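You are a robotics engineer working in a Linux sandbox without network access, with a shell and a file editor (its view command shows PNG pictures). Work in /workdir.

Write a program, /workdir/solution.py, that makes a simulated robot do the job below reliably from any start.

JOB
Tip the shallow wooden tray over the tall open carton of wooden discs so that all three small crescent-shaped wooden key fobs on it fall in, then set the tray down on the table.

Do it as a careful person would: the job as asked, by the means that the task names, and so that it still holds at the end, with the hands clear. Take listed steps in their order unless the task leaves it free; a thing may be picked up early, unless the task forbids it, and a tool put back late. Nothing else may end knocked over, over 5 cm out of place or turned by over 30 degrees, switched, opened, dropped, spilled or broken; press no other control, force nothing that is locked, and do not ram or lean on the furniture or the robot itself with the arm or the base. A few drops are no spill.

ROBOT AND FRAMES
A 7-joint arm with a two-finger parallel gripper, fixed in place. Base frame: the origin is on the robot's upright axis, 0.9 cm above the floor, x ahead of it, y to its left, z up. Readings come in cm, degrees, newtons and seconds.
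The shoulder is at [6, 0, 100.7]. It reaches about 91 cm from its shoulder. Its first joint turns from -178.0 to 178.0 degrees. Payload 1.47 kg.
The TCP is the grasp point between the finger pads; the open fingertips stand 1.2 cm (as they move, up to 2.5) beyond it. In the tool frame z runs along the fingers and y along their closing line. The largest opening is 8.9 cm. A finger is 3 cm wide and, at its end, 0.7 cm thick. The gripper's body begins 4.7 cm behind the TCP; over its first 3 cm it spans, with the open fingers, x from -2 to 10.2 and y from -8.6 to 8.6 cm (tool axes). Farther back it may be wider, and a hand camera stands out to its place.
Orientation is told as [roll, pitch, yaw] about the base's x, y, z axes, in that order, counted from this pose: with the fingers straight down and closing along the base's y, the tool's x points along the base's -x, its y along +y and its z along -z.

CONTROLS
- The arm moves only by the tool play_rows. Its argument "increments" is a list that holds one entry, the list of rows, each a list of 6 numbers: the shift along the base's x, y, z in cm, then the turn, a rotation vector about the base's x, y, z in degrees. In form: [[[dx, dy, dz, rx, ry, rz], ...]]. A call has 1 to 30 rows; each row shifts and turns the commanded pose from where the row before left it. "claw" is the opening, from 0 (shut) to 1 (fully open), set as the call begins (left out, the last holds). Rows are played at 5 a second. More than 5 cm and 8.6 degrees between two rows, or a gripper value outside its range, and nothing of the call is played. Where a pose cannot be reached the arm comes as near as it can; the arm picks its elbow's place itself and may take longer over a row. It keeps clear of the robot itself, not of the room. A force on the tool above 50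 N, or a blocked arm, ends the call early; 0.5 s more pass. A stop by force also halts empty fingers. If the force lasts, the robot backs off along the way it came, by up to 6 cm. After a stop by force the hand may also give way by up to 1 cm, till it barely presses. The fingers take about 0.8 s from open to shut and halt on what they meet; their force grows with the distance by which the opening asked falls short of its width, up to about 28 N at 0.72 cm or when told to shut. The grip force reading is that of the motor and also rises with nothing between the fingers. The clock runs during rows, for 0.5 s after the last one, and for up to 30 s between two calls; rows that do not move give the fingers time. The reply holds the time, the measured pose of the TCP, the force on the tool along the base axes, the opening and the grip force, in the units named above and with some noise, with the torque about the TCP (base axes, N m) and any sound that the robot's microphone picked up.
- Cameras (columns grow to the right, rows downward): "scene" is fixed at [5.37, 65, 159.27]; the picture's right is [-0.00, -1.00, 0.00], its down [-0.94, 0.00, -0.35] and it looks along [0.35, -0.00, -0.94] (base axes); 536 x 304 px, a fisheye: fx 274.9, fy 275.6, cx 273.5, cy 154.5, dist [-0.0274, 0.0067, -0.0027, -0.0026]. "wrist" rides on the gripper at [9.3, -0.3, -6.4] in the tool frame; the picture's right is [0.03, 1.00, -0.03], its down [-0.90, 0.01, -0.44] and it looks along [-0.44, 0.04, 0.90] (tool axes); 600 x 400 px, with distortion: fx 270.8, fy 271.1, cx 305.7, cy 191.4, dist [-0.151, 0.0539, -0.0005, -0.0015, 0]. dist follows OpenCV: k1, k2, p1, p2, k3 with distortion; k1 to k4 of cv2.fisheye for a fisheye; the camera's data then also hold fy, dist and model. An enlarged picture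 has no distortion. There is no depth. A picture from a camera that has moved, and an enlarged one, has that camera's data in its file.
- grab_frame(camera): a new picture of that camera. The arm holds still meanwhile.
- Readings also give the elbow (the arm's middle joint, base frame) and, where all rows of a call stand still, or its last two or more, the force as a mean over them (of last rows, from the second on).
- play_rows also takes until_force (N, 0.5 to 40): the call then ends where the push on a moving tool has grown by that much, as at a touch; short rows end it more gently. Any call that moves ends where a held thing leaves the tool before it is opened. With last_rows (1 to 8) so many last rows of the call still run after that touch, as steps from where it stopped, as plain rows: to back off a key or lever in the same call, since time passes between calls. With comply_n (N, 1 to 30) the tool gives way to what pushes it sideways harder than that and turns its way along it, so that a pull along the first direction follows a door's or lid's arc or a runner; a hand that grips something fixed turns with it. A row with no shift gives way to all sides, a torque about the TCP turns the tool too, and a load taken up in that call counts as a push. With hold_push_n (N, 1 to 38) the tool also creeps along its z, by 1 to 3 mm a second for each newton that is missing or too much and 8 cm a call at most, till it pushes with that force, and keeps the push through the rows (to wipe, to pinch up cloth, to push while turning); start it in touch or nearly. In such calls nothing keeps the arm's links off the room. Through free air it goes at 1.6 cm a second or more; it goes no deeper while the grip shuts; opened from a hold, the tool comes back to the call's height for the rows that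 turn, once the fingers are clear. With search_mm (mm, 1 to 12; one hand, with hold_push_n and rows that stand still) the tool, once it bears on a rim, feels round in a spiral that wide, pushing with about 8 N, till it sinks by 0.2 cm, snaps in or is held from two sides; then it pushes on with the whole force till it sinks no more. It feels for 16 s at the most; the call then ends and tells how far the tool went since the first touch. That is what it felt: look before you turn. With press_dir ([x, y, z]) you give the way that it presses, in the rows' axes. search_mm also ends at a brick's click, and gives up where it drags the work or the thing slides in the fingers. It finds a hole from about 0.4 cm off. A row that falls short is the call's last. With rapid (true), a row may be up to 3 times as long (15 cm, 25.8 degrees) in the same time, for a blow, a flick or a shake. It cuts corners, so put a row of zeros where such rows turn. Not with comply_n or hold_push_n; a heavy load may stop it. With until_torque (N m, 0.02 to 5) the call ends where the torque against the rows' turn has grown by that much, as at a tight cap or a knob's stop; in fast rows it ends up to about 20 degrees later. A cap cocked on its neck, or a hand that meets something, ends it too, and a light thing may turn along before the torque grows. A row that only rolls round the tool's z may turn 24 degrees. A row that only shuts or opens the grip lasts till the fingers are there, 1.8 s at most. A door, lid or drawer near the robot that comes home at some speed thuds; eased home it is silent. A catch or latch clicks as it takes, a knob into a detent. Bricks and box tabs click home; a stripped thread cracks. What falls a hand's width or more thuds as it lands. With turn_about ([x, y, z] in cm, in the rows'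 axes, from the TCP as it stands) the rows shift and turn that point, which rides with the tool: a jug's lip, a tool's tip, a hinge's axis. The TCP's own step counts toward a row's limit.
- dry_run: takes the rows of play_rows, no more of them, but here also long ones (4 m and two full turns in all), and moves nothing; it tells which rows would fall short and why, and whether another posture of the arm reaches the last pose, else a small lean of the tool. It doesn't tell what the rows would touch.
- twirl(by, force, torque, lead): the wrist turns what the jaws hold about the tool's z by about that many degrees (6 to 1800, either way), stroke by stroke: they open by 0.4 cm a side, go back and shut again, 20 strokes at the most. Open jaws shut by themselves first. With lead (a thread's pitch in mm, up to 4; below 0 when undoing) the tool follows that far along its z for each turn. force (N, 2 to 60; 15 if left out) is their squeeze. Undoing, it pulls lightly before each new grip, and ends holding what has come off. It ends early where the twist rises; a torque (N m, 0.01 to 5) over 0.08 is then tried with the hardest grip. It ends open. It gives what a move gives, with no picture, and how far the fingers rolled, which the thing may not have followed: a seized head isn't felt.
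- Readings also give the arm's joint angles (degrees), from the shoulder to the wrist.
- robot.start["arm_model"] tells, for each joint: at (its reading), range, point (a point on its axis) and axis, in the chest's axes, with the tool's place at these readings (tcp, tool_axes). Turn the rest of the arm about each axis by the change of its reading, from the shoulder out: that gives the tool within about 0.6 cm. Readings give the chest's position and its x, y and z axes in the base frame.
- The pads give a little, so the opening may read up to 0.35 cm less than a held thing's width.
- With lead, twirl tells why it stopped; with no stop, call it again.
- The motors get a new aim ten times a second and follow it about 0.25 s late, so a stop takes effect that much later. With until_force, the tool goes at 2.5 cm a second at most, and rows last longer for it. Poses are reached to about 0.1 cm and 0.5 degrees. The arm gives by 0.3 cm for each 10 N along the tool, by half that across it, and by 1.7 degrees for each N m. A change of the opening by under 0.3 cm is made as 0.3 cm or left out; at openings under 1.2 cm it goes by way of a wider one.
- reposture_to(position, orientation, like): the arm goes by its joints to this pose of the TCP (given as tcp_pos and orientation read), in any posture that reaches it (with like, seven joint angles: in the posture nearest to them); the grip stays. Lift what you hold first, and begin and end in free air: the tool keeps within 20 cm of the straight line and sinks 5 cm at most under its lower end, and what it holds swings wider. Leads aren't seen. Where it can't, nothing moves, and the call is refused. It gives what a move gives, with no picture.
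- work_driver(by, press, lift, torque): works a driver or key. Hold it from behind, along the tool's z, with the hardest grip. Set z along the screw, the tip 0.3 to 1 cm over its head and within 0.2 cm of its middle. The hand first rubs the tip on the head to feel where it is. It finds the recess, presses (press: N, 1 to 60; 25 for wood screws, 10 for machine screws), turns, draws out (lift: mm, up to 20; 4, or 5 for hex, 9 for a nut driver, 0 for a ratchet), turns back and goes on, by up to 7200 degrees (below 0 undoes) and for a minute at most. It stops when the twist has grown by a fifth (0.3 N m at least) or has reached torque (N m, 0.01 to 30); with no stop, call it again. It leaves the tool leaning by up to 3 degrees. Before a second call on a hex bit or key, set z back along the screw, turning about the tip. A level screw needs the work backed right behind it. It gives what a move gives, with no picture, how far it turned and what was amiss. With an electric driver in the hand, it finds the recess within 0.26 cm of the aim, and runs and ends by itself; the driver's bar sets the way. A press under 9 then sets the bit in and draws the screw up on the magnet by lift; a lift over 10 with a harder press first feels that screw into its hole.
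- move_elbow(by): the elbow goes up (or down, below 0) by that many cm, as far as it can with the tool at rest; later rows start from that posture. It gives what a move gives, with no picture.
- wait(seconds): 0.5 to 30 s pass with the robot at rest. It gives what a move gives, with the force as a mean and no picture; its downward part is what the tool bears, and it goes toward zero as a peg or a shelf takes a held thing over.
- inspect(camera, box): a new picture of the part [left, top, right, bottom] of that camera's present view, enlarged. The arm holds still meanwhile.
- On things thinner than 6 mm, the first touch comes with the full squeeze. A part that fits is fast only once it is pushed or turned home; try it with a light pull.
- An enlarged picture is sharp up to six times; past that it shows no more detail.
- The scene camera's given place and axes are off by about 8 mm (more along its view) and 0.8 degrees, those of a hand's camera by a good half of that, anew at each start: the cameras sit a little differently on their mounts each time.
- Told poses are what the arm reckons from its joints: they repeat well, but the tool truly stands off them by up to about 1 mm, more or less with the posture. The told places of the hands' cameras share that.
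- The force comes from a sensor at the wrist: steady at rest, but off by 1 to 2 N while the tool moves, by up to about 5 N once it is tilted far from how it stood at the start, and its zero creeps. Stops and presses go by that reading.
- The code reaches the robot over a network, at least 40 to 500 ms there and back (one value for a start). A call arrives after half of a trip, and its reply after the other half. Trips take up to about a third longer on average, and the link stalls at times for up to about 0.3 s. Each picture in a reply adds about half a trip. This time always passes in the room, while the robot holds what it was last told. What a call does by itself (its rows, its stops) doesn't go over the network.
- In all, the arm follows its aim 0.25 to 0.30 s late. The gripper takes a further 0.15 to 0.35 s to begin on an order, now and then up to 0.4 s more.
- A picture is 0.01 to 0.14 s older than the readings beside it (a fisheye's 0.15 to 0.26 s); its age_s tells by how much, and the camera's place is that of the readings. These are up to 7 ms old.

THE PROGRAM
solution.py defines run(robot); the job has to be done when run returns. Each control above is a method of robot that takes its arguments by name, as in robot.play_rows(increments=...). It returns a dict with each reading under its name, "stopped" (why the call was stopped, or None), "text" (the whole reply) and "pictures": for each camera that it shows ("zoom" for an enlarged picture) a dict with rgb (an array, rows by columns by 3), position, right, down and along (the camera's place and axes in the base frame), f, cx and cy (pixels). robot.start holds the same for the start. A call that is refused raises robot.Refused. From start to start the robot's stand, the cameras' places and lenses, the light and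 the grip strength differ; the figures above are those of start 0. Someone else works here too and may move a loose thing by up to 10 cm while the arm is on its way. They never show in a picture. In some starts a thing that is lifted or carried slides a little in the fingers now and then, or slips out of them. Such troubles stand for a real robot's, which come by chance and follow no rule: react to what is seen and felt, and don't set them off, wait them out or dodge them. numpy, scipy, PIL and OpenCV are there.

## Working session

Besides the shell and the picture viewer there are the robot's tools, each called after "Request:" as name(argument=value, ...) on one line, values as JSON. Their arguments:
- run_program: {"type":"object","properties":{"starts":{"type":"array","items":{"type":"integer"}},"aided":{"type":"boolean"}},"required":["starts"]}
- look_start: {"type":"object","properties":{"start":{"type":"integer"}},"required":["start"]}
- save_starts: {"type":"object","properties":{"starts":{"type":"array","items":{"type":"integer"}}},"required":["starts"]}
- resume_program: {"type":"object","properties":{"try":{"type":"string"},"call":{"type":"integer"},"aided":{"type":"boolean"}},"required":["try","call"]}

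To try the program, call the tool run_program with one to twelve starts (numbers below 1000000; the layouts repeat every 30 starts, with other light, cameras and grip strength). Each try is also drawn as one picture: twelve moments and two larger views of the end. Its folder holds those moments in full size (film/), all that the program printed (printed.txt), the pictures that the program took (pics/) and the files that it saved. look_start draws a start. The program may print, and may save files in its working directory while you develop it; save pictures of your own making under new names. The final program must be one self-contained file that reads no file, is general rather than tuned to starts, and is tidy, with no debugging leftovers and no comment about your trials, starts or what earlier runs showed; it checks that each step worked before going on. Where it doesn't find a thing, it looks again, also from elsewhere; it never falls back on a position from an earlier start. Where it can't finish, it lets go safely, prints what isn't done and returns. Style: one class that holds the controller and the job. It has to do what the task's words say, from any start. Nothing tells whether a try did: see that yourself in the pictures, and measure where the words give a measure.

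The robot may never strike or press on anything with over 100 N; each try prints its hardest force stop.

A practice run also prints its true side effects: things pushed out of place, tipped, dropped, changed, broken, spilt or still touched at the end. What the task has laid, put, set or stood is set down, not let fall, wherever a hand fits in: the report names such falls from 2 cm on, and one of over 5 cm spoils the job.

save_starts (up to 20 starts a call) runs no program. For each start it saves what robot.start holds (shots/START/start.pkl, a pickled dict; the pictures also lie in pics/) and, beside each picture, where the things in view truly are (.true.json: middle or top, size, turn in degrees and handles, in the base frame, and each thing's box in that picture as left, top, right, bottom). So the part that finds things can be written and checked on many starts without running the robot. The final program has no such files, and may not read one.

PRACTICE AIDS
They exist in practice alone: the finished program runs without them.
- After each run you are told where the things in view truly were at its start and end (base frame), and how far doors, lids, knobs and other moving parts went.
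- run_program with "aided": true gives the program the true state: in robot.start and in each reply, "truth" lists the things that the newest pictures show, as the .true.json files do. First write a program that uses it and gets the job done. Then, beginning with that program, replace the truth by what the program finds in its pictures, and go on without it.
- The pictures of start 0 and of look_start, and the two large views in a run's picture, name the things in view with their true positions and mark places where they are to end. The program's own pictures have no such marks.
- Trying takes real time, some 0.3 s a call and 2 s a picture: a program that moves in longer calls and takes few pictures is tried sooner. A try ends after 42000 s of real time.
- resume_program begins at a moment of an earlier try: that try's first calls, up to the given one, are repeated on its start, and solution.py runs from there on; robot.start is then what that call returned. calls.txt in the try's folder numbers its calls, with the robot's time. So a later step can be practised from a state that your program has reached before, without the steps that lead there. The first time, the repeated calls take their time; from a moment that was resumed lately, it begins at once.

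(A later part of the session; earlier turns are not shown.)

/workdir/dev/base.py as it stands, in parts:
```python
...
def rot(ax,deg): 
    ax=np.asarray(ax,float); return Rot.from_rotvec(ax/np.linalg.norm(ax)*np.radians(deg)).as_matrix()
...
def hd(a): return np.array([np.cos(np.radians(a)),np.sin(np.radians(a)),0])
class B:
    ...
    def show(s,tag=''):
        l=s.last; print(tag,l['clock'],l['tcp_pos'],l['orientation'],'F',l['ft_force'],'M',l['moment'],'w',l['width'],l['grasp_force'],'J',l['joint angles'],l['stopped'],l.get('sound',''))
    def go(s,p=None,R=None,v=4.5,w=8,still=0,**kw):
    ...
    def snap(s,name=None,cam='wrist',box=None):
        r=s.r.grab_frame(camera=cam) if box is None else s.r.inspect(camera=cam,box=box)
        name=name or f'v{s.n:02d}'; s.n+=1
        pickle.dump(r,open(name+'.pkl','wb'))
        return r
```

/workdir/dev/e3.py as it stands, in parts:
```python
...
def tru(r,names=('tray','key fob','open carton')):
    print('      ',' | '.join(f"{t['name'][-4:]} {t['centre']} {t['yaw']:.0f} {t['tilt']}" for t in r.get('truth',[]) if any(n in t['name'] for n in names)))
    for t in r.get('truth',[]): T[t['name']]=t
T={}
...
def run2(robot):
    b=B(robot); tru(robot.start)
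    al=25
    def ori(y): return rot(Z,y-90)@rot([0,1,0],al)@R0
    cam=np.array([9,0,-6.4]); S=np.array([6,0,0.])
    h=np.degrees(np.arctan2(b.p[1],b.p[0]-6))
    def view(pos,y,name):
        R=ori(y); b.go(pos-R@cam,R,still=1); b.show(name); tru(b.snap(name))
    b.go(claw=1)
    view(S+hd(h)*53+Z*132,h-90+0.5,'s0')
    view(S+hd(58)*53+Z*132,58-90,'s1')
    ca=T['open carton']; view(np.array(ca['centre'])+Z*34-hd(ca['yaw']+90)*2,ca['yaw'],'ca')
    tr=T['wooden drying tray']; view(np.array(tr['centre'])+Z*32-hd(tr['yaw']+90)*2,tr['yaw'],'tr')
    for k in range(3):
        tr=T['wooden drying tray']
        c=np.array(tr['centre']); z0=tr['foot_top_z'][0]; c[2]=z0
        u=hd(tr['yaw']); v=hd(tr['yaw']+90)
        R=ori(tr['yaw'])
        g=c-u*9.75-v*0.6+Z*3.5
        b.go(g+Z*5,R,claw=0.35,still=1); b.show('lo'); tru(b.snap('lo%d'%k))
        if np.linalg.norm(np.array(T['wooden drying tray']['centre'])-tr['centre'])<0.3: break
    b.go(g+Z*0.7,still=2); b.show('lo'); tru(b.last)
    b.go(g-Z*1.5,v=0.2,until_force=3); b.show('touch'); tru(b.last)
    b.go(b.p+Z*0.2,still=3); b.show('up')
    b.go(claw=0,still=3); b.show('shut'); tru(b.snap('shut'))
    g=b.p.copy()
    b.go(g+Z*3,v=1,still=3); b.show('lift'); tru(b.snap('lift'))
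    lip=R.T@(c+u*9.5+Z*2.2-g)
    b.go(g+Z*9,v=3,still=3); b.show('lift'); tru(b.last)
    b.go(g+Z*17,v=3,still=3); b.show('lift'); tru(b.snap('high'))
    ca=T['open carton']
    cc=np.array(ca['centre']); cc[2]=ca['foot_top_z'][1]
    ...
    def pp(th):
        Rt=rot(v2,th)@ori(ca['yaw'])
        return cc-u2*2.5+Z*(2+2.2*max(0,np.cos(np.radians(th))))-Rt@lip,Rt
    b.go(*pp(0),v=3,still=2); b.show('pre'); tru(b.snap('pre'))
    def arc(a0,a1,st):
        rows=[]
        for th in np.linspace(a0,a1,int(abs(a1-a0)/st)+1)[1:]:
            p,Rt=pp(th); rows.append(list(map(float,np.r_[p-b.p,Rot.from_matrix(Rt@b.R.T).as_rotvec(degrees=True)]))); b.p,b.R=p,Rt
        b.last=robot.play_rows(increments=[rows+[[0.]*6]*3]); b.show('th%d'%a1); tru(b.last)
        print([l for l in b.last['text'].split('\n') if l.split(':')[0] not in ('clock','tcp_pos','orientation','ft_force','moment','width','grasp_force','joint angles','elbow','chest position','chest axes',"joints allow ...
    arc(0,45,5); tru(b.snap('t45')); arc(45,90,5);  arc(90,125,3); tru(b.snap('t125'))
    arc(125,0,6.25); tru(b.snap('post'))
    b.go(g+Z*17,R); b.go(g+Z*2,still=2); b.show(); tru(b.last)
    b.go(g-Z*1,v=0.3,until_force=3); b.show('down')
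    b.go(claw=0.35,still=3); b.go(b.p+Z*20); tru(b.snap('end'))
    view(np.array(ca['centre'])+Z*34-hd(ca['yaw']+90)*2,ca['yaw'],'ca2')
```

Request:
run_program(starts=[1,2,3,4,5,6,7,8,9,10,11,12], aided=true)

```text
start 1: the program ran to its end; ended at 71 s after 38 calls; force stops 0; side effects: none; picture: runs/005_start1/film.png
truly, at the start (base frame, cm): wooden drying tray middle [18.5, 47.7, 78.0], turned -43.0 degrees; open carton middle [49.9, 43.4, 83.6], turned -39.0 degrees; wooden key fob middle [18.6, 47.6, 77.8], turned 47.0 degrees; wooden key fob middle [15.7, 50.4, 77.8], turned 47.0 degrees; wooden key fob middle [21.5, 44.9, 77.8], turned 47.0 degrees
truly, at the end (base frame, cm): wooden drying tray middle [16.6, 49.5, 78.0], turned -43.0 degrees; open carton middle [49.9, 43.4, 83.6], turned -39.0 degrees; wooden key fob middle [17.3, 48.9, 77.8], turned 43.0 degrees; wooden key fob middle [17.4, 54.6, 77.8], turned -167.0 degrees; wooden key fob middle [20.7, 45.9, 77.8], turned 56.0 degrees; white tape strip middle [47.8, 40.1, 85.0], turned 27.0 degrees; narrow-taped wooden blank middle [48.6, 39.9, 84.7], turned -39.0 degrees; wooden blank middle [49.9, 39.6, 84.1], turned -1.0 degrees; wooden blank middle [50.0, 40.7, 84.1], turned 32.0 degrees; wooden blank middle [50.9, 41.5, 84.0], turned 96.0 degrees; wooden blank middle [50.9, 42.9, 84.2], turned 35.0 degrees; wooden blank middle [49.9, 44.8, 84.5], turned 169.0 degrees; white tape strip middle [53.0, 44.5, 85.1], turned -37.0 degrees; wide-taped wooden blank middle [53.3, 44.6, 84.9], turned -41.0 degrees; wooden blank middle [49.7, 42.5, 82.9], turned 17.0 degrees; wooden blank middle [45.5, 42.2, 82.4], turned 58.0 degrees

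start 2: the program ran to its end; ended at 62 s after 38 calls; force stops 0; side effects: none; picture: runs/005_start2/film.png
truly, at the start (base frame, cm): wooden drying tray middle [35.3, 46.3, 78.5], turned -43.0 degrees; open carton middle [62.5, 37.5, 84.1], turned -49.0 degrees; wooden key fob middle [35.3, 46.2, 78.3], turned 47.0 degrees; wooden key fob middle [32.4, 49.0, 78.3], turned 47.0 degrees; wooden key fob middle [38.2, 43.5, 78.3], turned 47.0 degrees
truly, at the end (base frame, cm): wooden drying tray middle [35.3, 46.2, 78.5], turned -43.0 degrees; open carton middle [62.5, 37.5, 84.1], turned -49.0 degrees; wooden key fob middle [65.7, 35.5, 85.1], turned 61.0 degrees; wooden key fob middle [68.8, 42.5, 84.3], turned 91.0 degrees; wooden key fob middle [53.8, 34.9, 79.7], turned 39.0 degrees; white tape strip middle [60.0, 33.1, 85.0], turned 16.0 degrees; narrow-taped wooden blank middle [60.7, 32.7, 84.6], turned -51.0 degrees; wooden blank middle [61.8, 33.7, 84.5], turned -10.0 degrees; wooden blank middle [62.2, 34.7, 84.5], turned 20.0 degrees; wooden blank middle [63.2, 35.4, 84.4], turned 84.0 degrees; wooden blank middle [62.8, 38.9, 84.9], turned 159.0 degrees; wooden blank middle [63.5, 36.8, 84.6], turned 25.0 degrees; white tape strip middle [66.2, 37.8, 85.4], turned -45.0 degrees; wide-taped wooden blank middle [66.5, 37.9, 85.2], turned -49.0 degrees; wooden blank middle [62.2, 36.6, 83.4], turned 7.0 degrees; wooden blank middle [58.0, 37.0, 82.8], turned 47.0 degrees

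start 3: the program ran to its end; ended at 63 s after 38 calls; force stops 0; side effects: blank tape tipped; blank was pushed out of place; blank was pushed out of place; blank was pushed out of place; blank was pushed out of place; blank was pushed out of place; picture: runs/005_start3/film.png
truly, at the start (base frame, cm): wooden drying tray middle [19.8, 56.1, 78.9], turned -36.0 degrees; open carton middle [50.9, 49.7, 84.5], turned -42.0 degrees; wooden key fob middle [19.8, 56.0, 78.7], turned 54.0 degrees; wooden key fob middle [16.6, 58.4, 78.7], turned 54.0 degrees; wooden key fob middle [23.1, 53.7, 78.7], turned 54.0 degrees
truly, at the end (base frame, cm): wooden drying tray middle [34.0, 62.1, 79.1], turned -45.0 degrees; open carton middle [53.6, 48.2, 84.5], turned -41.0 degrees; wooden key fob middle [49.6, 45.6, 83.3], turned 43.0 degrees; wooden key fob middle [56.3, 56.4, 83.6], turned 41.0 degrees; wooden key fob middle [59.5, 49.2, 83.3], turned 49.0 degrees; white tape strip middle [50.1, 42.0, 84.1], turned 22.0 degrees; narrow-taped wooden blank middle [50.9, 41.6, 84.0], turned -46.0 degrees; wooden blank middle [53.3, 49.6, 85.0], turned 167.0 degrees; wooden blank middle [54.3, 47.2, 84.6], turned 31.0 degrees; wooden blank middle [53.9, 44.8, 83.8], turned 102.0 degrees; wooden blank middle [54.5, 49.3, 84.4], turned 74.0 degrees; wooden blank middle [54.7, 47.3, 84.1], turned 133.0 degrees; wooden blank middle [53.0, 44.2, 83.2], turned 10.0 degrees; wooden blank middle [53.2, 47.6, 83.3], turned 13.0 degrees; wooden blank middle [52.9, 43.7, 82.9], turned -8.0 degrees; wooden blank middle [48.8, 46.1, 81.6], turned 14.0 degrees

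start 4: the program ran to its end; ended at 70 s after 38 calls; force stops 0; side effects: blank tape tipped; blank was pushed out of place; picture: runs/005_start4/film.png
truly, at the start (base frame, cm): wooden drying tray middle [17.8, 56.3, 78.6], turned -60.0 degrees; open carton middle [50.2, 50.9, 84.3], turned -38.0 degrees; wooden key fob middle [19.9, 52.7, 78.4], turned 30.0 degrees
truly, at the end (base frame, cm): wooden drying tray middle [38.4, 61.1, 78.9], turned -38.0 degrees; open carton middle [50.2, 50.9, 84.3], turned -38.0 degrees; wooden key fob middle [55.4, 51.1, 84.2], turned -129.0 degrees; wooden key fob middle [58.9, 55.4, 80.0], turned 11.0 degrees; wooden key fob middle [51.2, 50.2, 86.0], turned -45.0 degrees; white tape strip middle [48.5, 46.2, 85.1], turned 26.0 degrees; narrow-taped wooden blank middle [49.3, 45.9, 84.7], turned -40.0 degrees; wooden blank middle [50.2, 47.0, 84.6], turned 0.0 degrees; wooden blank middle [50.3, 48.1, 84.7], turned 32.0 degrees; wooden blank middle [51.3, 49.0, 84.6], turned 97.0 degrees; wooden blank middle [50.2, 52.3, 85.1], turned 170.0 degrees; wooden blank middle [51.3, 50.4, 84.8], turned 36.0 degrees; wooden blank middle [50.1, 50.0, 83.5], turned 19.0 degrees; wooden blank middle [51.2, 52.0, 84.2], turned 77.0 degrees; wooden blank middle [45.8, 49.5, 82.9], turned 58.0 degrees; wooden blank middle [45.1, 48.6, 82.0], turned 146.0 degrees

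start 5: the program ran to its end; ended at 56 s after 38 calls; force stops 0; side effects: tray tipped; blank was pushed out of place; the hand isn't clear of tray; picture: runs/005_start5/film.png
truly, at the start (base frame, cm): wooden drying tray middle [22.2, 53.4, 77.8], turned -36.0 degrees; open carton middle [49.1, 47.7, 83.4], turned -42.0 degrees; wooden key fob middle [22.3, 53.3, 77.6], turned 54.0 degrees; wooden key fob middle [19.1, 55.7, 77.6], turned 54.0 degrees; wooden key fob middle [25.5, 51.0, 77.6], turned 54.0 degrees
truly, at the end (base frame, cm): wooden drying tray middle [51.6, 44.9, 93.7], turned -133.0 degrees; open carton middle [49.2, 47.7, 83.4], turned -42.0 degrees; wooden key fob middle [49.2, 53.9, 82.2], turned -131.0 degrees; wooden key fob middle [57.7, 51.6, 79.3], turned 150.0 degrees; white tape strip middle [46.3, 43.4, 84.7], turned 28.0 degrees; narrow-taped wooden blank middle [47.0, 43.2, 84.1], turned -41.0 degrees; wooden blank middle [48.4, 43.9, 83.5], turned 4.0 degrees; wooden blank middle [48.5, 44.8, 83.5], turned 34.0 degrees; wooden blank middle [49.3, 49.3, 84.2], turned 169.0 degrees; wooden blank middle [49.6, 45.6, 83.3], turned 92.0 degrees; wooden blank middle [50.2, 47.0, 83.4], turned 29.0 degrees; wooden blank middle [44.5, 46.4, 81.9], turned 51.0 degrees; wooden blank middle [48.9, 47.1, 82.5], turned 16.0 degrees; wooden blank middle [50.3, 49.1, 83.2], turned 72.0 degrees; white tape strip middle [52.9, 48.5, 83.7], turned -37.0 degrees; wide-taped wooden blank middle [53.1, 48.7, 83.5], turned -41.0 degrees

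start 6: the program ran to its end; ended at 63 s after 38 calls; force stops 0; side effects: none; picture: runs/005_start6/film.png
truly, at the start (base frame, cm): wooden drying tray middle [27.8, 48.2, 78.3], turned -38.0 degrees; open carton middle [56.2, 40.3, 84.0], turned -48.0 degrees; wooden key fob middle [27.9, 48.2, 78.1], turned 52.0 degrees; wooden key fob middle [24.7, 50.7, 78.1], turned 52.0 degrees; wooden key fob middle [31.0, 45.7, 78.1], turned 52.0 degrees
truly, at the end (base frame, cm): wooden drying tray middle [28.0, 48.2, 78.3], turned -38.0 degrees; open carton middle [56.2, 40.3, 84.0], turned -48.0 degrees; wooden key fob middle [56.5, 41.2, 85.9], turned 67.0 degrees; wooden key fob middle [59.7, 38.4, 84.8], turned 42.0 degrees; wooden key fob middle [57.4, 39.2, 86.4], turned -13.0 degrees; white tape strip middle [53.8, 37.0, 85.3], turned 19.0 degrees; narrow-taped wooden blank middle [54.5, 36.6, 84.9], turned -47.0 degrees; wooden blank middle [55.6, 36.5, 84.3], turned -8.0 degrees; wooden blank middle [55.9, 37.5, 84.4], turned 23.0 degrees; wooden blank middle [57.0, 38.2, 84.2], turned 87.0 degrees; wooden blank middle [56.5, 41.7, 84.7], turned 160.0 degrees; wooden blank middle [57.2, 39.6, 84.4], turned 27.0 degrees; white tape strip middle [59.7, 40.7, 85.2], turned -46.0 degrees; wide-taped wooden blank middle [60.0, 40.8, 85.0], turned -50.0 degrees; wooden blank middle [55.9, 39.4, 83.2], turned 9.0 degrees; wooden blank middle [51.7, 39.7, 82.6], turned 48.0 degrees

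start 7: the program ran to its end; ended at 55 s after 38 calls; force stops 0; side effects: none; picture: runs/005_start7/film.png
truly, at the start (base frame, cm): wooden drying tray middle [12.9, 51.9, 78.8], turned -22.0 degrees; open carton middle [44.7, 47.0, 84.4], turned -37.0 degrees; wooden key fob middle [13.0, 51.9, 78.6], turned 68.0 degrees; wooden key fob middle [9.3, 53.4, 78.6], turned 68.0 degrees; wooden key fob middle [16.7, 50.4, 78.6], turned 68.0 degrees
truly, at the end (base frame, cm): wooden drying tray middle [13.0, 52.0, 78.8], turned -22.0 degrees; open carton middle [44.7, 47.0, 84.4], turned -37.0 degrees; wooden key fob middle [46.4, 41.9, 85.6], turned 53.0 degrees; wooden key fob middle [50.7, 53.7, 84.1], turned -38.0 degrees; wooden key fob middle [44.9, 47.6, 86.3], turned -20.0 degrees; white tape strip middle [43.0, 42.2, 85.2], turned 34.0 degrees; narrow-taped wooden blank middle [43.8, 42.0, 84.9], turned -31.0 degrees; wooden blank middle [44.8, 43.1, 84.7], turned 2.0 degrees; wooden blank middle [44.9, 44.2, 84.8], turned 33.0 degrees; wooden blank middle [45.8, 45.1, 84.7], turned 97.0 degrees; wooden blank middle [44.7, 48.4, 85.2], turned 171.0 degrees; wooden blank middle [45.8, 46.5, 84.9], turned 37.0 degrees; white tape strip middle [48.7, 48.2, 85.6], turned -28.0 degrees; wooden blank middle [44.6, 46.1, 83.7], turned 20.0 degrees; wooden blank middle [45.7, 48.1, 84.4], turned 78.0 degrees; wide-taped wooden blank middle [48.9, 48.4, 85.3], turned -33.0 degrees

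start 8: the program ran to its end; ended at 62 s after 38 calls; force stops 0; side effects: none; picture: runs/005_start8/film.png
truly, at the start (base frame, cm): wooden drying tray middle [19.8, 52.4, 78.5], turned -48.0 degrees; open carton middle [50.9, 46.2, 84.1], turned -42.0 degrees; wooden key fob middle [19.9, 52.3, 78.3], turned 42.0 degrees; wooden key fob middle [17.2, 55.3, 78.3], turned 42.0 degrees; wooden key fob middle [22.6, 49.4, 78.3], turned 42.0 degrees
truly, at the end (base frame, cm): wooden drying tray middle [17.9, 54.3, 78.5], turned -46.0 degrees; open carton middle [50.9, 46.2, 84.1], turned -42.0 degrees; wooden key fob middle [19.0, 54.0, 78.3], turned 47.0 degrees; wooden key fob middle [15.1, 59.6, 78.3], turned -46.0 degrees; wooden key fob middle [23.7, 48.8, 78.3], turned 35.0 degrees; white tape strip middle [48.6, 43.0, 85.5], turned 24.0 degrees; narrow-taped wooden blank middle [49.4, 42.8, 85.1], turned -42.0 degrees; wooden blank middle [50.7, 42.4, 84.6], turned -4.0 degrees; wooden blank middle [50.8, 43.5, 84.6], turned 29.0 degrees; wooden blank middle [51.8, 44.3, 84.5], turned 94.0 degrees; wooden blank middle [51.9, 45.7, 84.7], turned 33.0 degrees; wooden blank middle [50.9, 47.6, 85.0], turned 166.0 degrees; white tape strip middle [54.1, 47.2, 85.6], turned -40.0 degrees; wide-taped wooden blank middle [54.4, 47.3, 85.3], turned -44.0 degrees; wooden blank middle [50.7, 45.3, 83.4], turned 15.0 degrees; wooden blank middle [46.4, 45.2, 82.9], turned 55.0 degrees

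start 9: the program ran to its end; ended at 60 s after 38 calls; force stops 0; side effects: none; picture: runs/005_start9/film.png
truly, at the start (base frame, cm): wooden drying tray middle [21.2, 54.4, 78.4], turned -47.0 degrees; open carton middle [50.8, 49.9, 84.0], turned -36.0 degrees; wooden key fob middle [21.2, 54.3, 78.2], turned 43.0 degrees; wooden key fob middle [18.5, 57.2, 78.2], turned 43.0 degrees; wooden key fob middle [24.0, 51.4, 78.2], turned 43.0 degrees
truly, at the end (base frame, cm): wooden drying tray middle [21.1, 54.3, 78.4], turned -47.0 degrees; open carton middle [50.8, 49.9, 84.0], turned -36.0 degrees; wooden key fob middle [50.7, 49.9, 86.0], turned 59.0 degrees; wooden key fob middle [54.4, 48.4, 84.9], turned 54.0 degrees; wooden key fob middle [55.8, 50.3, 85.6], turned 54.0 degrees; white tape strip middle [49.5, 45.2, 84.9], turned 30.0 degrees; narrow-taped wooden blank middle [50.3, 45.0, 84.5], turned -36.0 degrees; wooden blank middle [51.0, 46.0, 84.4], turned 3.0 degrees; wooden blank middle [51.1, 47.1, 84.4], turned 35.0 degrees; wooden blank middle [52.0, 48.0, 84.3], turned 99.0 degrees; wooden blank middle [50.8, 51.3, 84.8], turned 172.0 degrees; wooden blank middle [51.9, 49.4, 84.5], turned 39.0 degrees; white tape strip middle [54.2, 51.0, 85.3], turned -34.0 degrees; wide-taped wooden blank middle [54.5, 51.2, 85.1], turned -39.0 degrees; wooden blank middle [50.7, 49.0, 83.3], turned 21.0 degrees; wooden blank middle [46.5, 48.4, 82.7], turned 60.0 degrees

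start 10: the program ran to its end; ended at 55 s after 38 calls; force stops 0; side effects: none; picture: runs/005_start10/film.png
truly, at the start (base frame, cm): wooden drying tray middle [22.1, 54.2, 78.2], turned -35.0 degrees; open carton middle [51.2, 50.7, 83.8], turned -40.0 degrees; wooden key fob middle [22.2, 54.1, 78.0], turned 55.0 degrees; wooden key fob middle [18.9, 56.4, 78.0], turned 55.0 degrees; wooden key fob middle [25.5, 51.9, 78.0], turned 55.0 degrees; white tape strip middle [49.0, 47.4, 85.2], turned 25.0 degrees; narrow-taped wooden blank middle [49.8, 47.2, 84.8], turned -40.0 degrees; wooden blank middle [51.1, 46.9, 84.2], turned -2.0 degrees; wooden blank middle [51.2, 48.0, 84.3], turned 30.0 degrees; wooden blank middle [46.8, 49.5, 82.5], turned 57.0 degrees; wooden blank middle [46.0, 48.6, 81.6], turned 144.0 degrees
truly, at the end (base frame, cm): wooden drying tray middle [22.1, 54.1, 78.2], turned -35.0 degrees; open carton middle [51.2, 50.7, 83.8], turned -40.0 degrees; wooden key fob middle [54.3, 50.6, 85.3], turned 80.0 degrees; wooden key fob middle [56.7, 51.5, 84.7], turned 61.0 degrees; wooden key fob middle [52.7, 47.9, 85.3], turned -47.0 degrees; white tape strip middle [49.4, 46.0, 84.7], turned 25.0 degrees; narrow-taped wooden blank middle [50.2, 45.8, 84.3], turned -41.0 degrees; wooden blank middle [51.0, 46.8, 84.2], turned -1.0 degrees; wooden blank middle [51.2, 47.8, 84.2], turned 30.0 degrees; wooden blank middle [52.2, 48.7, 84.1], turned 94.0 degrees; wooden blank middle [51.2, 52.1, 84.6], turned 168.0 degrees; wooden blank middle [52.2, 50.1, 84.3], turned 34.0 degrees; white tape strip middle [54.7, 51.5, 85.0], turned -36.0 degrees; wide-taped wooden blank middle [55.0, 51.7, 84.8], turned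 -41.0 degrees; wooden blank middle [51.0, 49.8, 83.1], turned 17.0 degrees; wooden blank middle [46.8, 49.5, 82.5], turned 56.0 degrees

start 11: the program ran to its end; ended at 71 s after 38 calls; force stops 0; side effects: none; picture: runs/005_start11/film.png
truly, at the start (base frame, cm): wooden drying tray middle [20.1, 51.4, 77.7], turned -64.0 degrees; open carton middle [50.6, 42.9, 83.3], turned -44.0 degrees; wooden key fob middle [20.2, 51.3, 77.5], turned 26.0 degrees; wooden key fob middle [18.4, 54.9, 77.5], turned 26.0 degrees; wooden key fob middle [21.9, 47.7, 77.5], turned 26.0 degrees
truly, at the end (base frame, cm): wooden drying tray middle [20.1, 51.4, 77.7], turned -64.0 degrees; open carton middle [50.6, 42.9, 83.3], turned -44.0 degrees; wooden key fob middle [52.2, 48.8, 83.8], turned 73.0 degrees; wooden key fob middle [53.4, 40.5, 84.2], turned 46.0 degrees; wooden key fob middle [51.4, 42.1, 85.3], turned -9.0 degrees; white tape strip middle [48.7, 38.5, 84.2], turned 22.0 degrees; narrow-taped wooden blank middle [49.4, 38.2, 83.8], turned -44.0 degrees; wooden blank middle [50.3, 39.1, 83.7], turned -5.0 degrees; wooden blank middle [50.5, 40.1, 83.8], turned 27.0 degrees; wooden blank middle [50.8, 44.3, 84.1], turned 164.0 degrees; wooden blank middle [51.6, 42.3, 83.8], turned 31.0 degrees; white tape strip middle [54.3, 43.4, 84.5], turned -44.0 degrees; wide-taped wooden blank middle [54.6, 43.5, 84.2], turned -49.0 degrees; wooden blank middle [50.4, 42.0, 82.6], turned 13.0 degrees; wooden blank middle [46.1, 42.0, 82.0], turned 52.0 degrees; wooden blank middle [45.3, 41.2, 81.1], turned 140.0 degrees

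start 12: the program ran to its end; ended at 67 s after 38 calls; force stops 0; side effects: none; picture: runs/005_start12/film.png
truly, at the start (base frame, cm): wooden drying tray middle [24.9, 50.2, 78.6], turned -34.0 degrees; open carton middle [53.2, 43.0, 84.2], turned -46.0 degrees; wooden key fob middle [25.0, 50.2, 78.4], turned 56.0 degrees; wooden key fob middle [21.6, 52.4, 78.4], turned 56.0 degrees; wooden key fob middle [28.3, 48.0, 78.4], turned 56.0 degrees
truly, at the end (base frame, cm): wooden drying tray middle [25.0, 50.3, 78.6], turned -34.0 degrees; open carton middle [53.2, 43.0, 84.2], turned -46.0 degrees; wooden key fob middle [55.4, 47.3, 85.3], turned -50.0 degrees; wooden key fob middle [60.1, 48.6, 83.9], turned -48.0 degrees; wooden key fob middle [54.5, 40.6, 85.5], turned -12.0 degrees; white tape strip middle [50.9, 38.6, 85.0], turned 23.0 degrees; narrow-taped wooden blank middle [51.7, 38.3, 84.7], turned -43.0 degrees; wooden blank middle [52.6, 39.1, 84.5], turned -8.0 degrees; wooden blank middle [52.9, 40.2, 84.6], turned 24.0 degrees; wooden blank middle [53.9, 40.9, 84.5], turned 88.0 degrees; wooden blank middle [54.1, 42.3, 84.7], turned 28.0 degrees; wooden blank middle [53.4, 44.4, 85.0], turned 161.0 degrees; white tape strip middle [57.0, 43.4, 85.4], turned -46.0 degrees; wide-taped wooden blank middle [57.3, 43.5, 85.1], turned -50.0 degrees; wooden blank middle [52.9, 42.1, 83.5], turned 10.0 degrees; wooden blank middle [48.6, 42.2, 82.9], turned 49.0 degrees
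```

```bash
cd /workdir; cat > lg.py <<'E'
import sys,re
for d in sys.argv[1:]:
    print('==',d)
    out=''
    for l in open(d+'/log.txt'):
        l=l.rstrip()
        if l.startswith('   '):
            m=re.search(r'tray (\[.*?\] \S+ \S+)',l)
            if m and m.group(1) not in out.split('\n')[-1]: out+=' T'+m.group(1)
        elif l.startswith('['):
            if l!='[]': out+=' '+l[:60]
        else:
            m=re.match(r'(\S*) (\S+) (\[.*?\]) (\[.*?\]) F (\[.*?\]) M (\[.*?\]) w (\S+) (\S+) J \[.*?\] (.*)',l)
            if m and m.group(1) not in ('s0','s1','ca','tr','lo','touch','up','ca2'): out+=f'\n{m[1]} {m[2]} z{m[3].split()[-1]} w{m[7]} {m[8]} {m[9][:150] if m[1]!="down" else ""}'.replace('None','')
    print(out.replace(', ',','))
E
python3 lg.py runs/005_start{1,3,4,5,8}
```

```text
== runs/005_start1
 T[18.5,47.7,78.0] -43 0
shut 25.7 z80.45] w0.52 26.9  T[18.6,47.7,78.0] -43 0
lift 28.4 z83.4] w0.52 26.9  T[18.6,47.7,80.9] -43 1
lift 30.3 z89.43] w0.0 20.9 stopped in row 4: the held thing left the tool; the commanded pose is now the measured one T[17.6,48.6,78.0] -43 0
lift 32.3 z97.44] w0.0 21.1  T[17.6,48.6,78.0] -43 0
pre 35.7 z95.89] w0.0 20.6  T[17.6,48.6,78.0] -43 0
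th45 39.5 z108.47] w0.0 20.9  T[17.6,48.6,78.0] -43 0 ['mean force: [-0.05,0.02,-0.21]']
th90 43.4 z111.55] w0.0 20.9  T[17.6,48.6,78.0] -43 0 ['mean force: [0.17,0.18,-0.38]']
th125 47.0 z107.35] w0.0 20.7  T[17.6,48.6,78.0] -43 0 ['mean force: [0.0,0.53,-0.42]']
th0 53.1 z95.88] w0.0 20.5  T[17.6,48.6,78.0] -43 0 ['mean force: [0.12,0.14,-0.24]']
 59.1 z82.41] w0.0 20.9  T[17.6,48.6,78.0] -43 0
down 61.6 z80.68] w0.0 21.0  T[16.6,49.5,78.0] -43 0
== runs/005_start3
 T[19.8,56.1,78.9] -36 0
shut 22.8 z81.42] w0.48 23.1  T[19.8,56.0,78.9] -36 0
lift 25.2 z84.38] w0.52 23.0  T[19.8,56.1,81.6] -36 1
lift 27.3 z90.37] w0.52 22.6  T[19.8,56.2,87.1] -36 2
lift 29.3 z98.41] w0.52 22.5  T[19.8,56.1,95.1] -36 2
pre 32.5 z96.76] w0.56 23.2  T[42.1,58.0,92.3] -41 7
th45 36.0 z109.37] w0.56 22.9  T[41.9,58.4,98.8] -38 57 ['mean force: [-1.47,0.63,-1.01]']
th90 39.6 z112.39] w0.52 22.9  T[47.2,53.2,102.6] 137 92 ['mean force: [-1.9,0.71,-0.61]']
th125 43.2 z108.13] w0.52 23.1  T[52.2,48.5,101.6] 139 120 ['mean force: [-2.68,0.26,-0.77]']
th0 48.4 z96.96] w0.0 19.3 stopped in row 21: the held thing left the tool; the commanded pose is now the measured one T[34.0,62.2,79.1] -45 2 ['stopped in row 21: the held thing left the tool; the comma T[34.0,62.1,79.1] -45 2
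 52.8 z83.54] w0.0 19.5  T[34.0,62.1,79.1] -45 2
down 55.5 z80.67] w0.0 19.6  T[34.0,62.1,79.1] -45 2
== runs/005_start4
 T[17.8,56.3,78.6] -60 0
shut 25.7 z81.11] w0.48 20.9  T[17.9,56.2,78.6] -60 0
lift 28.2 z84.08] w0.51 20.3  T[17.9,56.2,81.4] -60 1
lift 30.6 z90.11] w0.51 21.2  T[17.9,56.3,87.4] -60 1
lift 32.6 z98.15] w0.51 21.0  T[17.9,56.2,95.4] -60 1
pre 35.8 z96.7] w0.51 21.0  T[40.9,58.3,94.0] -37 2
th45 39.6 z109.25] w0.51 20.6  T[41.4,58.0,99.3] -36 51 ['mean force: [-0.17,0.55,-0.08]']
th90 43.3 z112.23] w0.51 21.3  T[46.5,53.7,102.5] 102 90 ['mean force: [-0.18,0.46,0.04]']
th125 47.0 z107.85] w0.51 21.6  T[51.6,49.6,101.4] 143 121 ['mean force: [-0.18,0.4,-0.03]']
th0 52.6 z96.77] w0.0 16.7 stopped in row 22: the held thing left the tool; the commanded pose is now the measured one T[38.4,61.1,78.9] -38 2 ['mean force: [0.32,0.08,-0.03]','stopped in row 22: the 
 58.7 z83.25] w0.0 16.6  T[38.4,61.1,78.9] -38 2
down 61.5 z80.4] w0.0 16.7  T[38.4,61.1,78.9] -38 2
== runs/005_start5
 T[22.2,53.4,77.8] -36 0
shut 21.0 z80.23] w0.52 25.5  T[22.3,53.3,77.8] -36 0
lift 22.9 z83.2] w0.52 26.2  T[22.3,53.4,80.6] -36 1
lift 24.6 z89.2] w0.52 26.1  T[22.3,53.4,86.1] -36 2
lift 26.4 z97.22] w0.52 25.4  T[22.3,53.4,94.1] -36 2
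pre 29.0 z95.65] w0.52 25.5  T[40.3,55.9,91.8] -41 4
th45 32.1 z108.19] w0.52 25.6  T[41.0,55.2,98.6] -40 49 ['mean force: [0.04,0.53,-1.29]']
th90 35.2 z111.31] w0.48 25.7  T[45.6,50.6,101.5] -59 88 ['mean force: [0.04,0.7,-1.48]']
th125 38.1 z106.94] w0.0 21.6 stopped in row 12: the held thing left the tool; the commanded pose is now the measured one T[51.5,44.9,93.7] -133 90 ['stopped in row 12: the held thing left the tool; the comma
th0 43.5 z95.58] w0.0 21.7  T[51.6,44.9,93.7] -133 90 ['mean force: [0.53,0.21,0.04]']
 47.0 z82.12] w0.0 21.4  T[51.6,44.9,93.7] -133 90
down 49.8 z79.5] w0.0 22.0  T[51.6,44.9,93.7] -133 90
== runs/005_start8
 T[19.8,52.4,78.5] -48 0
shut 21.2 z80.97] w0.5 19.7 
lift 23.5 z83.93] w0.5 19.5 
lift 25.0 z90.0] w0.0 15.6 stopped in row 4: the held thing left the tool; the commanded pose is now the measured one
lift 27.1 z98.0] w0.0 14.8 
pre 30.1 z96.42] w0.0 14.8  T[18.9,53.3,78.5] -46 0
th45 33.6 z109.03] w0.0 15.2  T[18.9,53.3,78.5] -46 0 ['mean force: [-0.01,-0.12,0.69]']
th90 37.1 z112.14] w0.0 14.8  T[18.9,53.3,78.5] -46 0 ['mean force: [0.24,0.17,0.84]']
th125 40.7 z107.8] w0.0 15.1  T[18.9,53.3,78.5] -46 0 ['mean force: [0.38,0.13,0.76]']
th0 46.4 z96.35] w0.0 14.9  ['mean force: [0.06,-0.15,0.18]'] T[18.9,53.3,78.5] -46 0
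 52.0 z83.0] w0.0 14.7 
down 54.3 z81.24] w0.0 15.2  T[17.9,54.3,78.5] -46 0
```

```bash
cd /workdir; cat > rel.py <<'E'
import sys,re,numpy as np
from scipy.spatial.transform import Rotation as Rot
np.set_printoptions(precision=1,suppress=True,linewidth=200)
R0=np.diag([-1.,1,-1])
for d in sys.argv[1:]:
    out=d[-8:]; ref=None
    for l in open(d+'/log.txt'):
        m=re.match(r'(\S*) (\S+) (\[.*?\]) (\[.*?\]) F (\[.*?\]) M (\[.*?\]) w (\S+) (\S+) J \[.*?\] (.*)',l)
        if m: cur=m; done=False
        t=re.search(r'tray (\[.*?\]) (\S+) (\S+)',l)
        if t and l.startswith('  ') and 'cur' in dir() and not done:
            done=True
            p=np.array(eval(cur[3])); R=Rot.from_euler('xyz',eval(cur[4]),degrees=True).as_matrix()
            if cur[1]=='shut':
                Rt=Rot.from_euler('z',float(t[2]),degrees=True).as_matrix(); A=Rt.T@R; ref=A@R.T@(eval(t[1])-p); out+=f' grip {cur[8]}'
            elif ref is not None and cur[1] not in ('ca2',):
                out+=f' |{cur[1]} {A@R.T@(eval(t[1])-p)-ref} {t[3]}'
    print(re.sub(' +',' ',out))
E
python3 rel.py runs/005_start{2,3,4,5,6,7,9,10,11,12}
```

```text
5_start2 grip 26.3 |lift [-0. 0. -0.1] 1 |lift [-0. 0. -0.1] 1 |lift [ 0. 0.1 -0.2] 1 |pre [-0. 0.2 -0.1] 1 |th45 [-0. 0.1 -0.1] 46 |th90 [ 0. 0. -0.] 90 |th125 [-0. 0. 0.] 125 |th0 [-0.1 0.1 -0.1] 1 | [-0. 0.2 -0.1] 1 |down [ 0.1 -0. -0. ] 0
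5_start3 grip 23.1 |lift [-0.1 0.1 -0.3] 1 |lift [-0.1 0.2 -0.8] 2 |lift [-0.1 0.1 -0.8] 2 |pre [-0.2 0.3 -2. ] 7 |th45 [-0.5 0.4 -3.2] 57 |th90 [ 0. 0.1 -1.5] 92 |th125 [ 0.1 -0. -0.2] 120 |th0 [ -9.1 -2.1 -15.3] 2 | [ 7.8 13.1 -1.9] 2 |down [ 7.9 13. 0.9] 2
5_start4 grip 20.9 |lift [-0. 0. -0.2] 1 |lift [-0.1 0.1 -0.2] 1 |lift [-0. 0. -0.3] 1 |pre [-0.1 0. -0.2] 2 |th45 [-0.2 0.1 -2. ] 51 |th90 [-0.1 -0.2 -1.1] 90 |th125 [-0.1 -0.2 -0.2] 121 |th0 [ -3.8 0.7 -15.4] 2 | [ 6.1 20.1 -2. ] 2 |down [ 6.2 20.1 0.9] 2
5_start5 grip 25.5 |lift [-0.1 0.1 -0.2] 1 |lift [-0.1 0.1 -0.7] 2 |lift [-0.1 0.1 -0.7] 2 |pre [-0.2 0.1 -1.4] 4 |th45 [-0.2 0.1 -1.5] 49 |th90 [-0. -0.3 -1.1] 88 |th125 [ 4.5 -0.6 5.1] 90 |th0 [15.6 -0.6 0.6] 90 | [28.8 10.1 13.9] 90 |down [28.8 10.1 16.5] 90
5_start6 grip 26.7 |lift [-0.1 -0. -0. ] 1 |lift [-0.1 0.1 -0.1] 1 |lift [-0. 0. -0.1] 1 |pre [-0.1 0. -0.1] 1 |th45 [ 0. 0. -0.1] 46 |th90 [-0. 0. -0.1] 91 |th125 [ 0. -0.1 0.1] 125 |th0 [-0. 0.1 -0.1] 1 | [-0. 0.1 -0.1] 1 |down [-0. -0.1 0. ] 0
5_start7 grip 19.8 |lift [ 0. 0. -0.3] 1 |lift [-0. 0.1 -0.3] 2 |lift [ 0. 0.1 -0.3] 2 |pre [-0.1 0.2 -1.4] 4 |th45 [-0.1 0.1 -1.5] 49 |th90 [-0.1 0. -1.1] 90 |th125 [ 0.1 -0. -0.6] 123 |th0 [-0. 0.1 -0.9] 2 | [-0. 0.2 -1.3] 3 |down [ 0.1 0. -0.8] 0
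5_start9 grip 26.4 |lift [ 0.1 -0. -0.1] 1 |lift [ 0.1 -0. -0.1] 1 |lift [ 0.1 -0. -0.1] 1 |pre [ 0.1 0. -0.1] 1 |th45 [ 0.1 0. -0. ] 46 |th90 [0.1 0.1 0. ] 91 |th125 [ 0. -0.1 0.1] 125 |th0 [ 0.1 -0. -0.1] 1 | [-0. 0. -0.1] 1 |down [ 0.1 -0.1 0.1] 0
_start10 grip 27.0 |lift [ 0. 0. -0.2] 1 |lift [ 0. 0. -0.2] 1 |lift [ 0. 0.1 -0.3] 1 |pre [-0. 0.1 -0.2] 1 |th45 [ 0.1 0. -0.3] 46 |th90 [ 0.1 0.1 -0.1] 90 |th125 [ 0.1 0. -0. ] 125 |th0 [-0. 0. -0.2] 1 | [-0. 0.1 -0.3] 1 |down [ 0.1 -0. -0.1] 0
_start11 grip 26.3 |lift [-0. 0.1 -0.2] 1 |lift [ 0. 0.1 -0.2] 1 |lift [-0. 0.1 -0.2] 1 |pre [-0.1 0. -0.2] 1 |th45 [-0. 0. -0.2] 46 |th90 [ 0. -0. -0.1] 90 |th125 [ 0. -0. 0.] 125 |th0 [-0. 0.1 -0.2] 1 | [-0. 0.1 -0.3] 1 |down [-0. 0. -0.1] 0
_start12 grip 20.1 |lift [-0. 0.1 -0.3] 1 |lift [-0. 0.1 -0.3] 1 |lift [-0.1 0.1 -0.3] 2 |pre [-0. 0.2 -0.4] 1 |th45 [ 0. 0.2 -0.2] 46 |th90 [ 0. 0.1 -0. ] 90 |th125 [-0. 0.1 0.1] 124 |th0 [-0.1 0.2 -1.5] 4 | [-0.1 0.2 -1.5] 3 |down [ 0. 0.1 -0.9] 0
```

```bash
cd /workdir; cat > pk.py <<'E'
import sys,cv2,numpy as np,pickle
out,cols,w=sys.argv[1],int(sys.argv[2]),int(sys.argv[3])
ims=[]
for f in sys.argv[4:]:
    im=list(pickle.load(open(f,'rb'))['pictures'].values())[0]['rgb'][:,:,::-1]
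    im=cv2.resize(im,(w,w*2//3),interpolation=cv2.INTER_AREA).copy(); cv2.putText(im,f[5:-4],(3,12),0,0.45,(0,255,255),1); ims.append(im)
while len(ims)%cols: ims.append(ims[0]*0)
cv2.imwrite(out,np.vstack([np.hstack(ims[i:i+cols]) for i in range(0,len(ims),cols)]))
E
python3 pk.py m.png 4 400 runs/005_start{3,4}/{lo0,shut,lift,high,pre,t45,t125,post}.pkl
```

```text
(no output)
```

View /workdir/m.png

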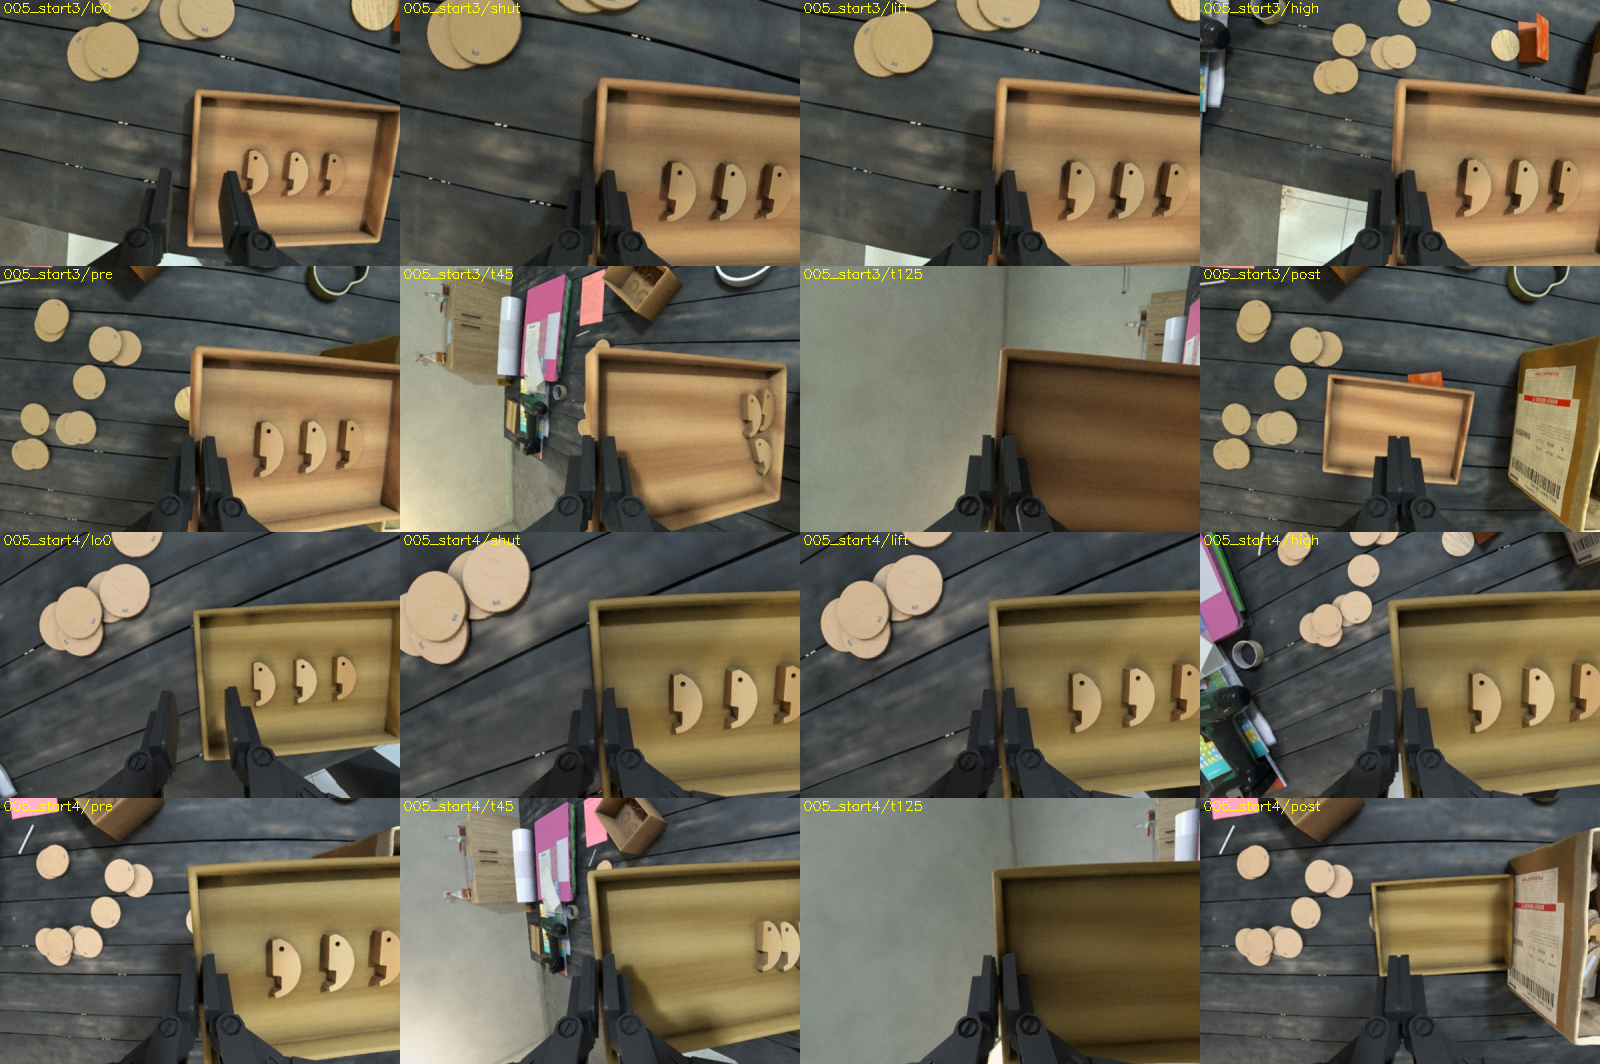

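```bash
cd /workdir; grep -o 'rton \[[^]]*\] [-0-9]*\|^[a-z0-9]* ' runs/005_start3/log.txt | tr '\n' ' ' | sed 's/rton //g' | cut -c1-900; echo
python3 - <<'E'
s=open('dev/e3.py').read()
s=s.replace("    cam=np.array","    def gori(y): return rot(Z,y+180)@rot([0,1,0],45)@R0\n    cam=np.array")
s=s.replace("""        R=ori(tr['yaw'])
        g=c-u*9.75-v*0.6+Z*3.5
""","""        R=gori(tr['yaw'])
        g=c-v*6.75-u*0.6+Z*3.4
        b.go(g+Z*14,R,claw=0.35,still=1); b.show('lo'); tru(b.snap('mid%d'%k))
""")
s=s.replace("@ori(ca['yaw'])","@gori(ca['yaw'])").replace("b.go(b.p+Z*0.2,still=3)","b.go(b.p+Z*0.05,still=3)")
s=s.replace("arc(45,90,5); ","arc(45,90,5); tru(b.snap('t90'));")
s=s.replace("    view(np.array(ca['centre'])+Z*34-hd(ca['yaw']+90)*2,ca['yaw'],'ca2')\n","")
s=s.replace("b.go(b.p+Z*20); tru","b.go(b.p+Z*5); tru")
s=s.replace("Z*(2+2.2*","Z*(2.5+2.2*")
open('dev/e4.py','w').write(s)
E
cat dev/base.py dev/e4.py > solution.py
```

```text
  [50.9, 49.7, 84.5] -42 s0    [50.9, 49.7, 84.5] -42 s1    [50.9, 49.7, 84.5] -42 ca    [50.9, 49.7, 84.5] -42 tr    [50.9, 49.7, 84.5] -42 lo    [50.9, 49.7, 84.5] -42 lo    [50.9, 49.7, 84.5] -42 touch    [50.9, 49.7, 84.5] -42 up  shut    [50.9, 49.7, 84.5] -42 lift    [50.9, 49.7, 84.5] -42 lift    [50.9, 49.7, 84.5] -42 lift    [50.9, 49.7, 84.5] -42 pre    [53.6, 48.2, 84.5] -41 th45    [53.6, 48.2, 84.5] -41   [53.6, 48.2, 84.5] -41 th90    [53.6, 48.2, 84.5] -41 th125    [53.6, 48.2, 84.5] -41   [53.6, 48.2, 84.5] -41 th0    [53.6, 48.2, 84.5] -41   [53.6, 48.2, 84.5] -41     [53.6, 48.2, 84.5] -41 down    [53.6, 48.2, 84.5] -41 ca2    [53.6, 48.2, 84.5] -41 
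```

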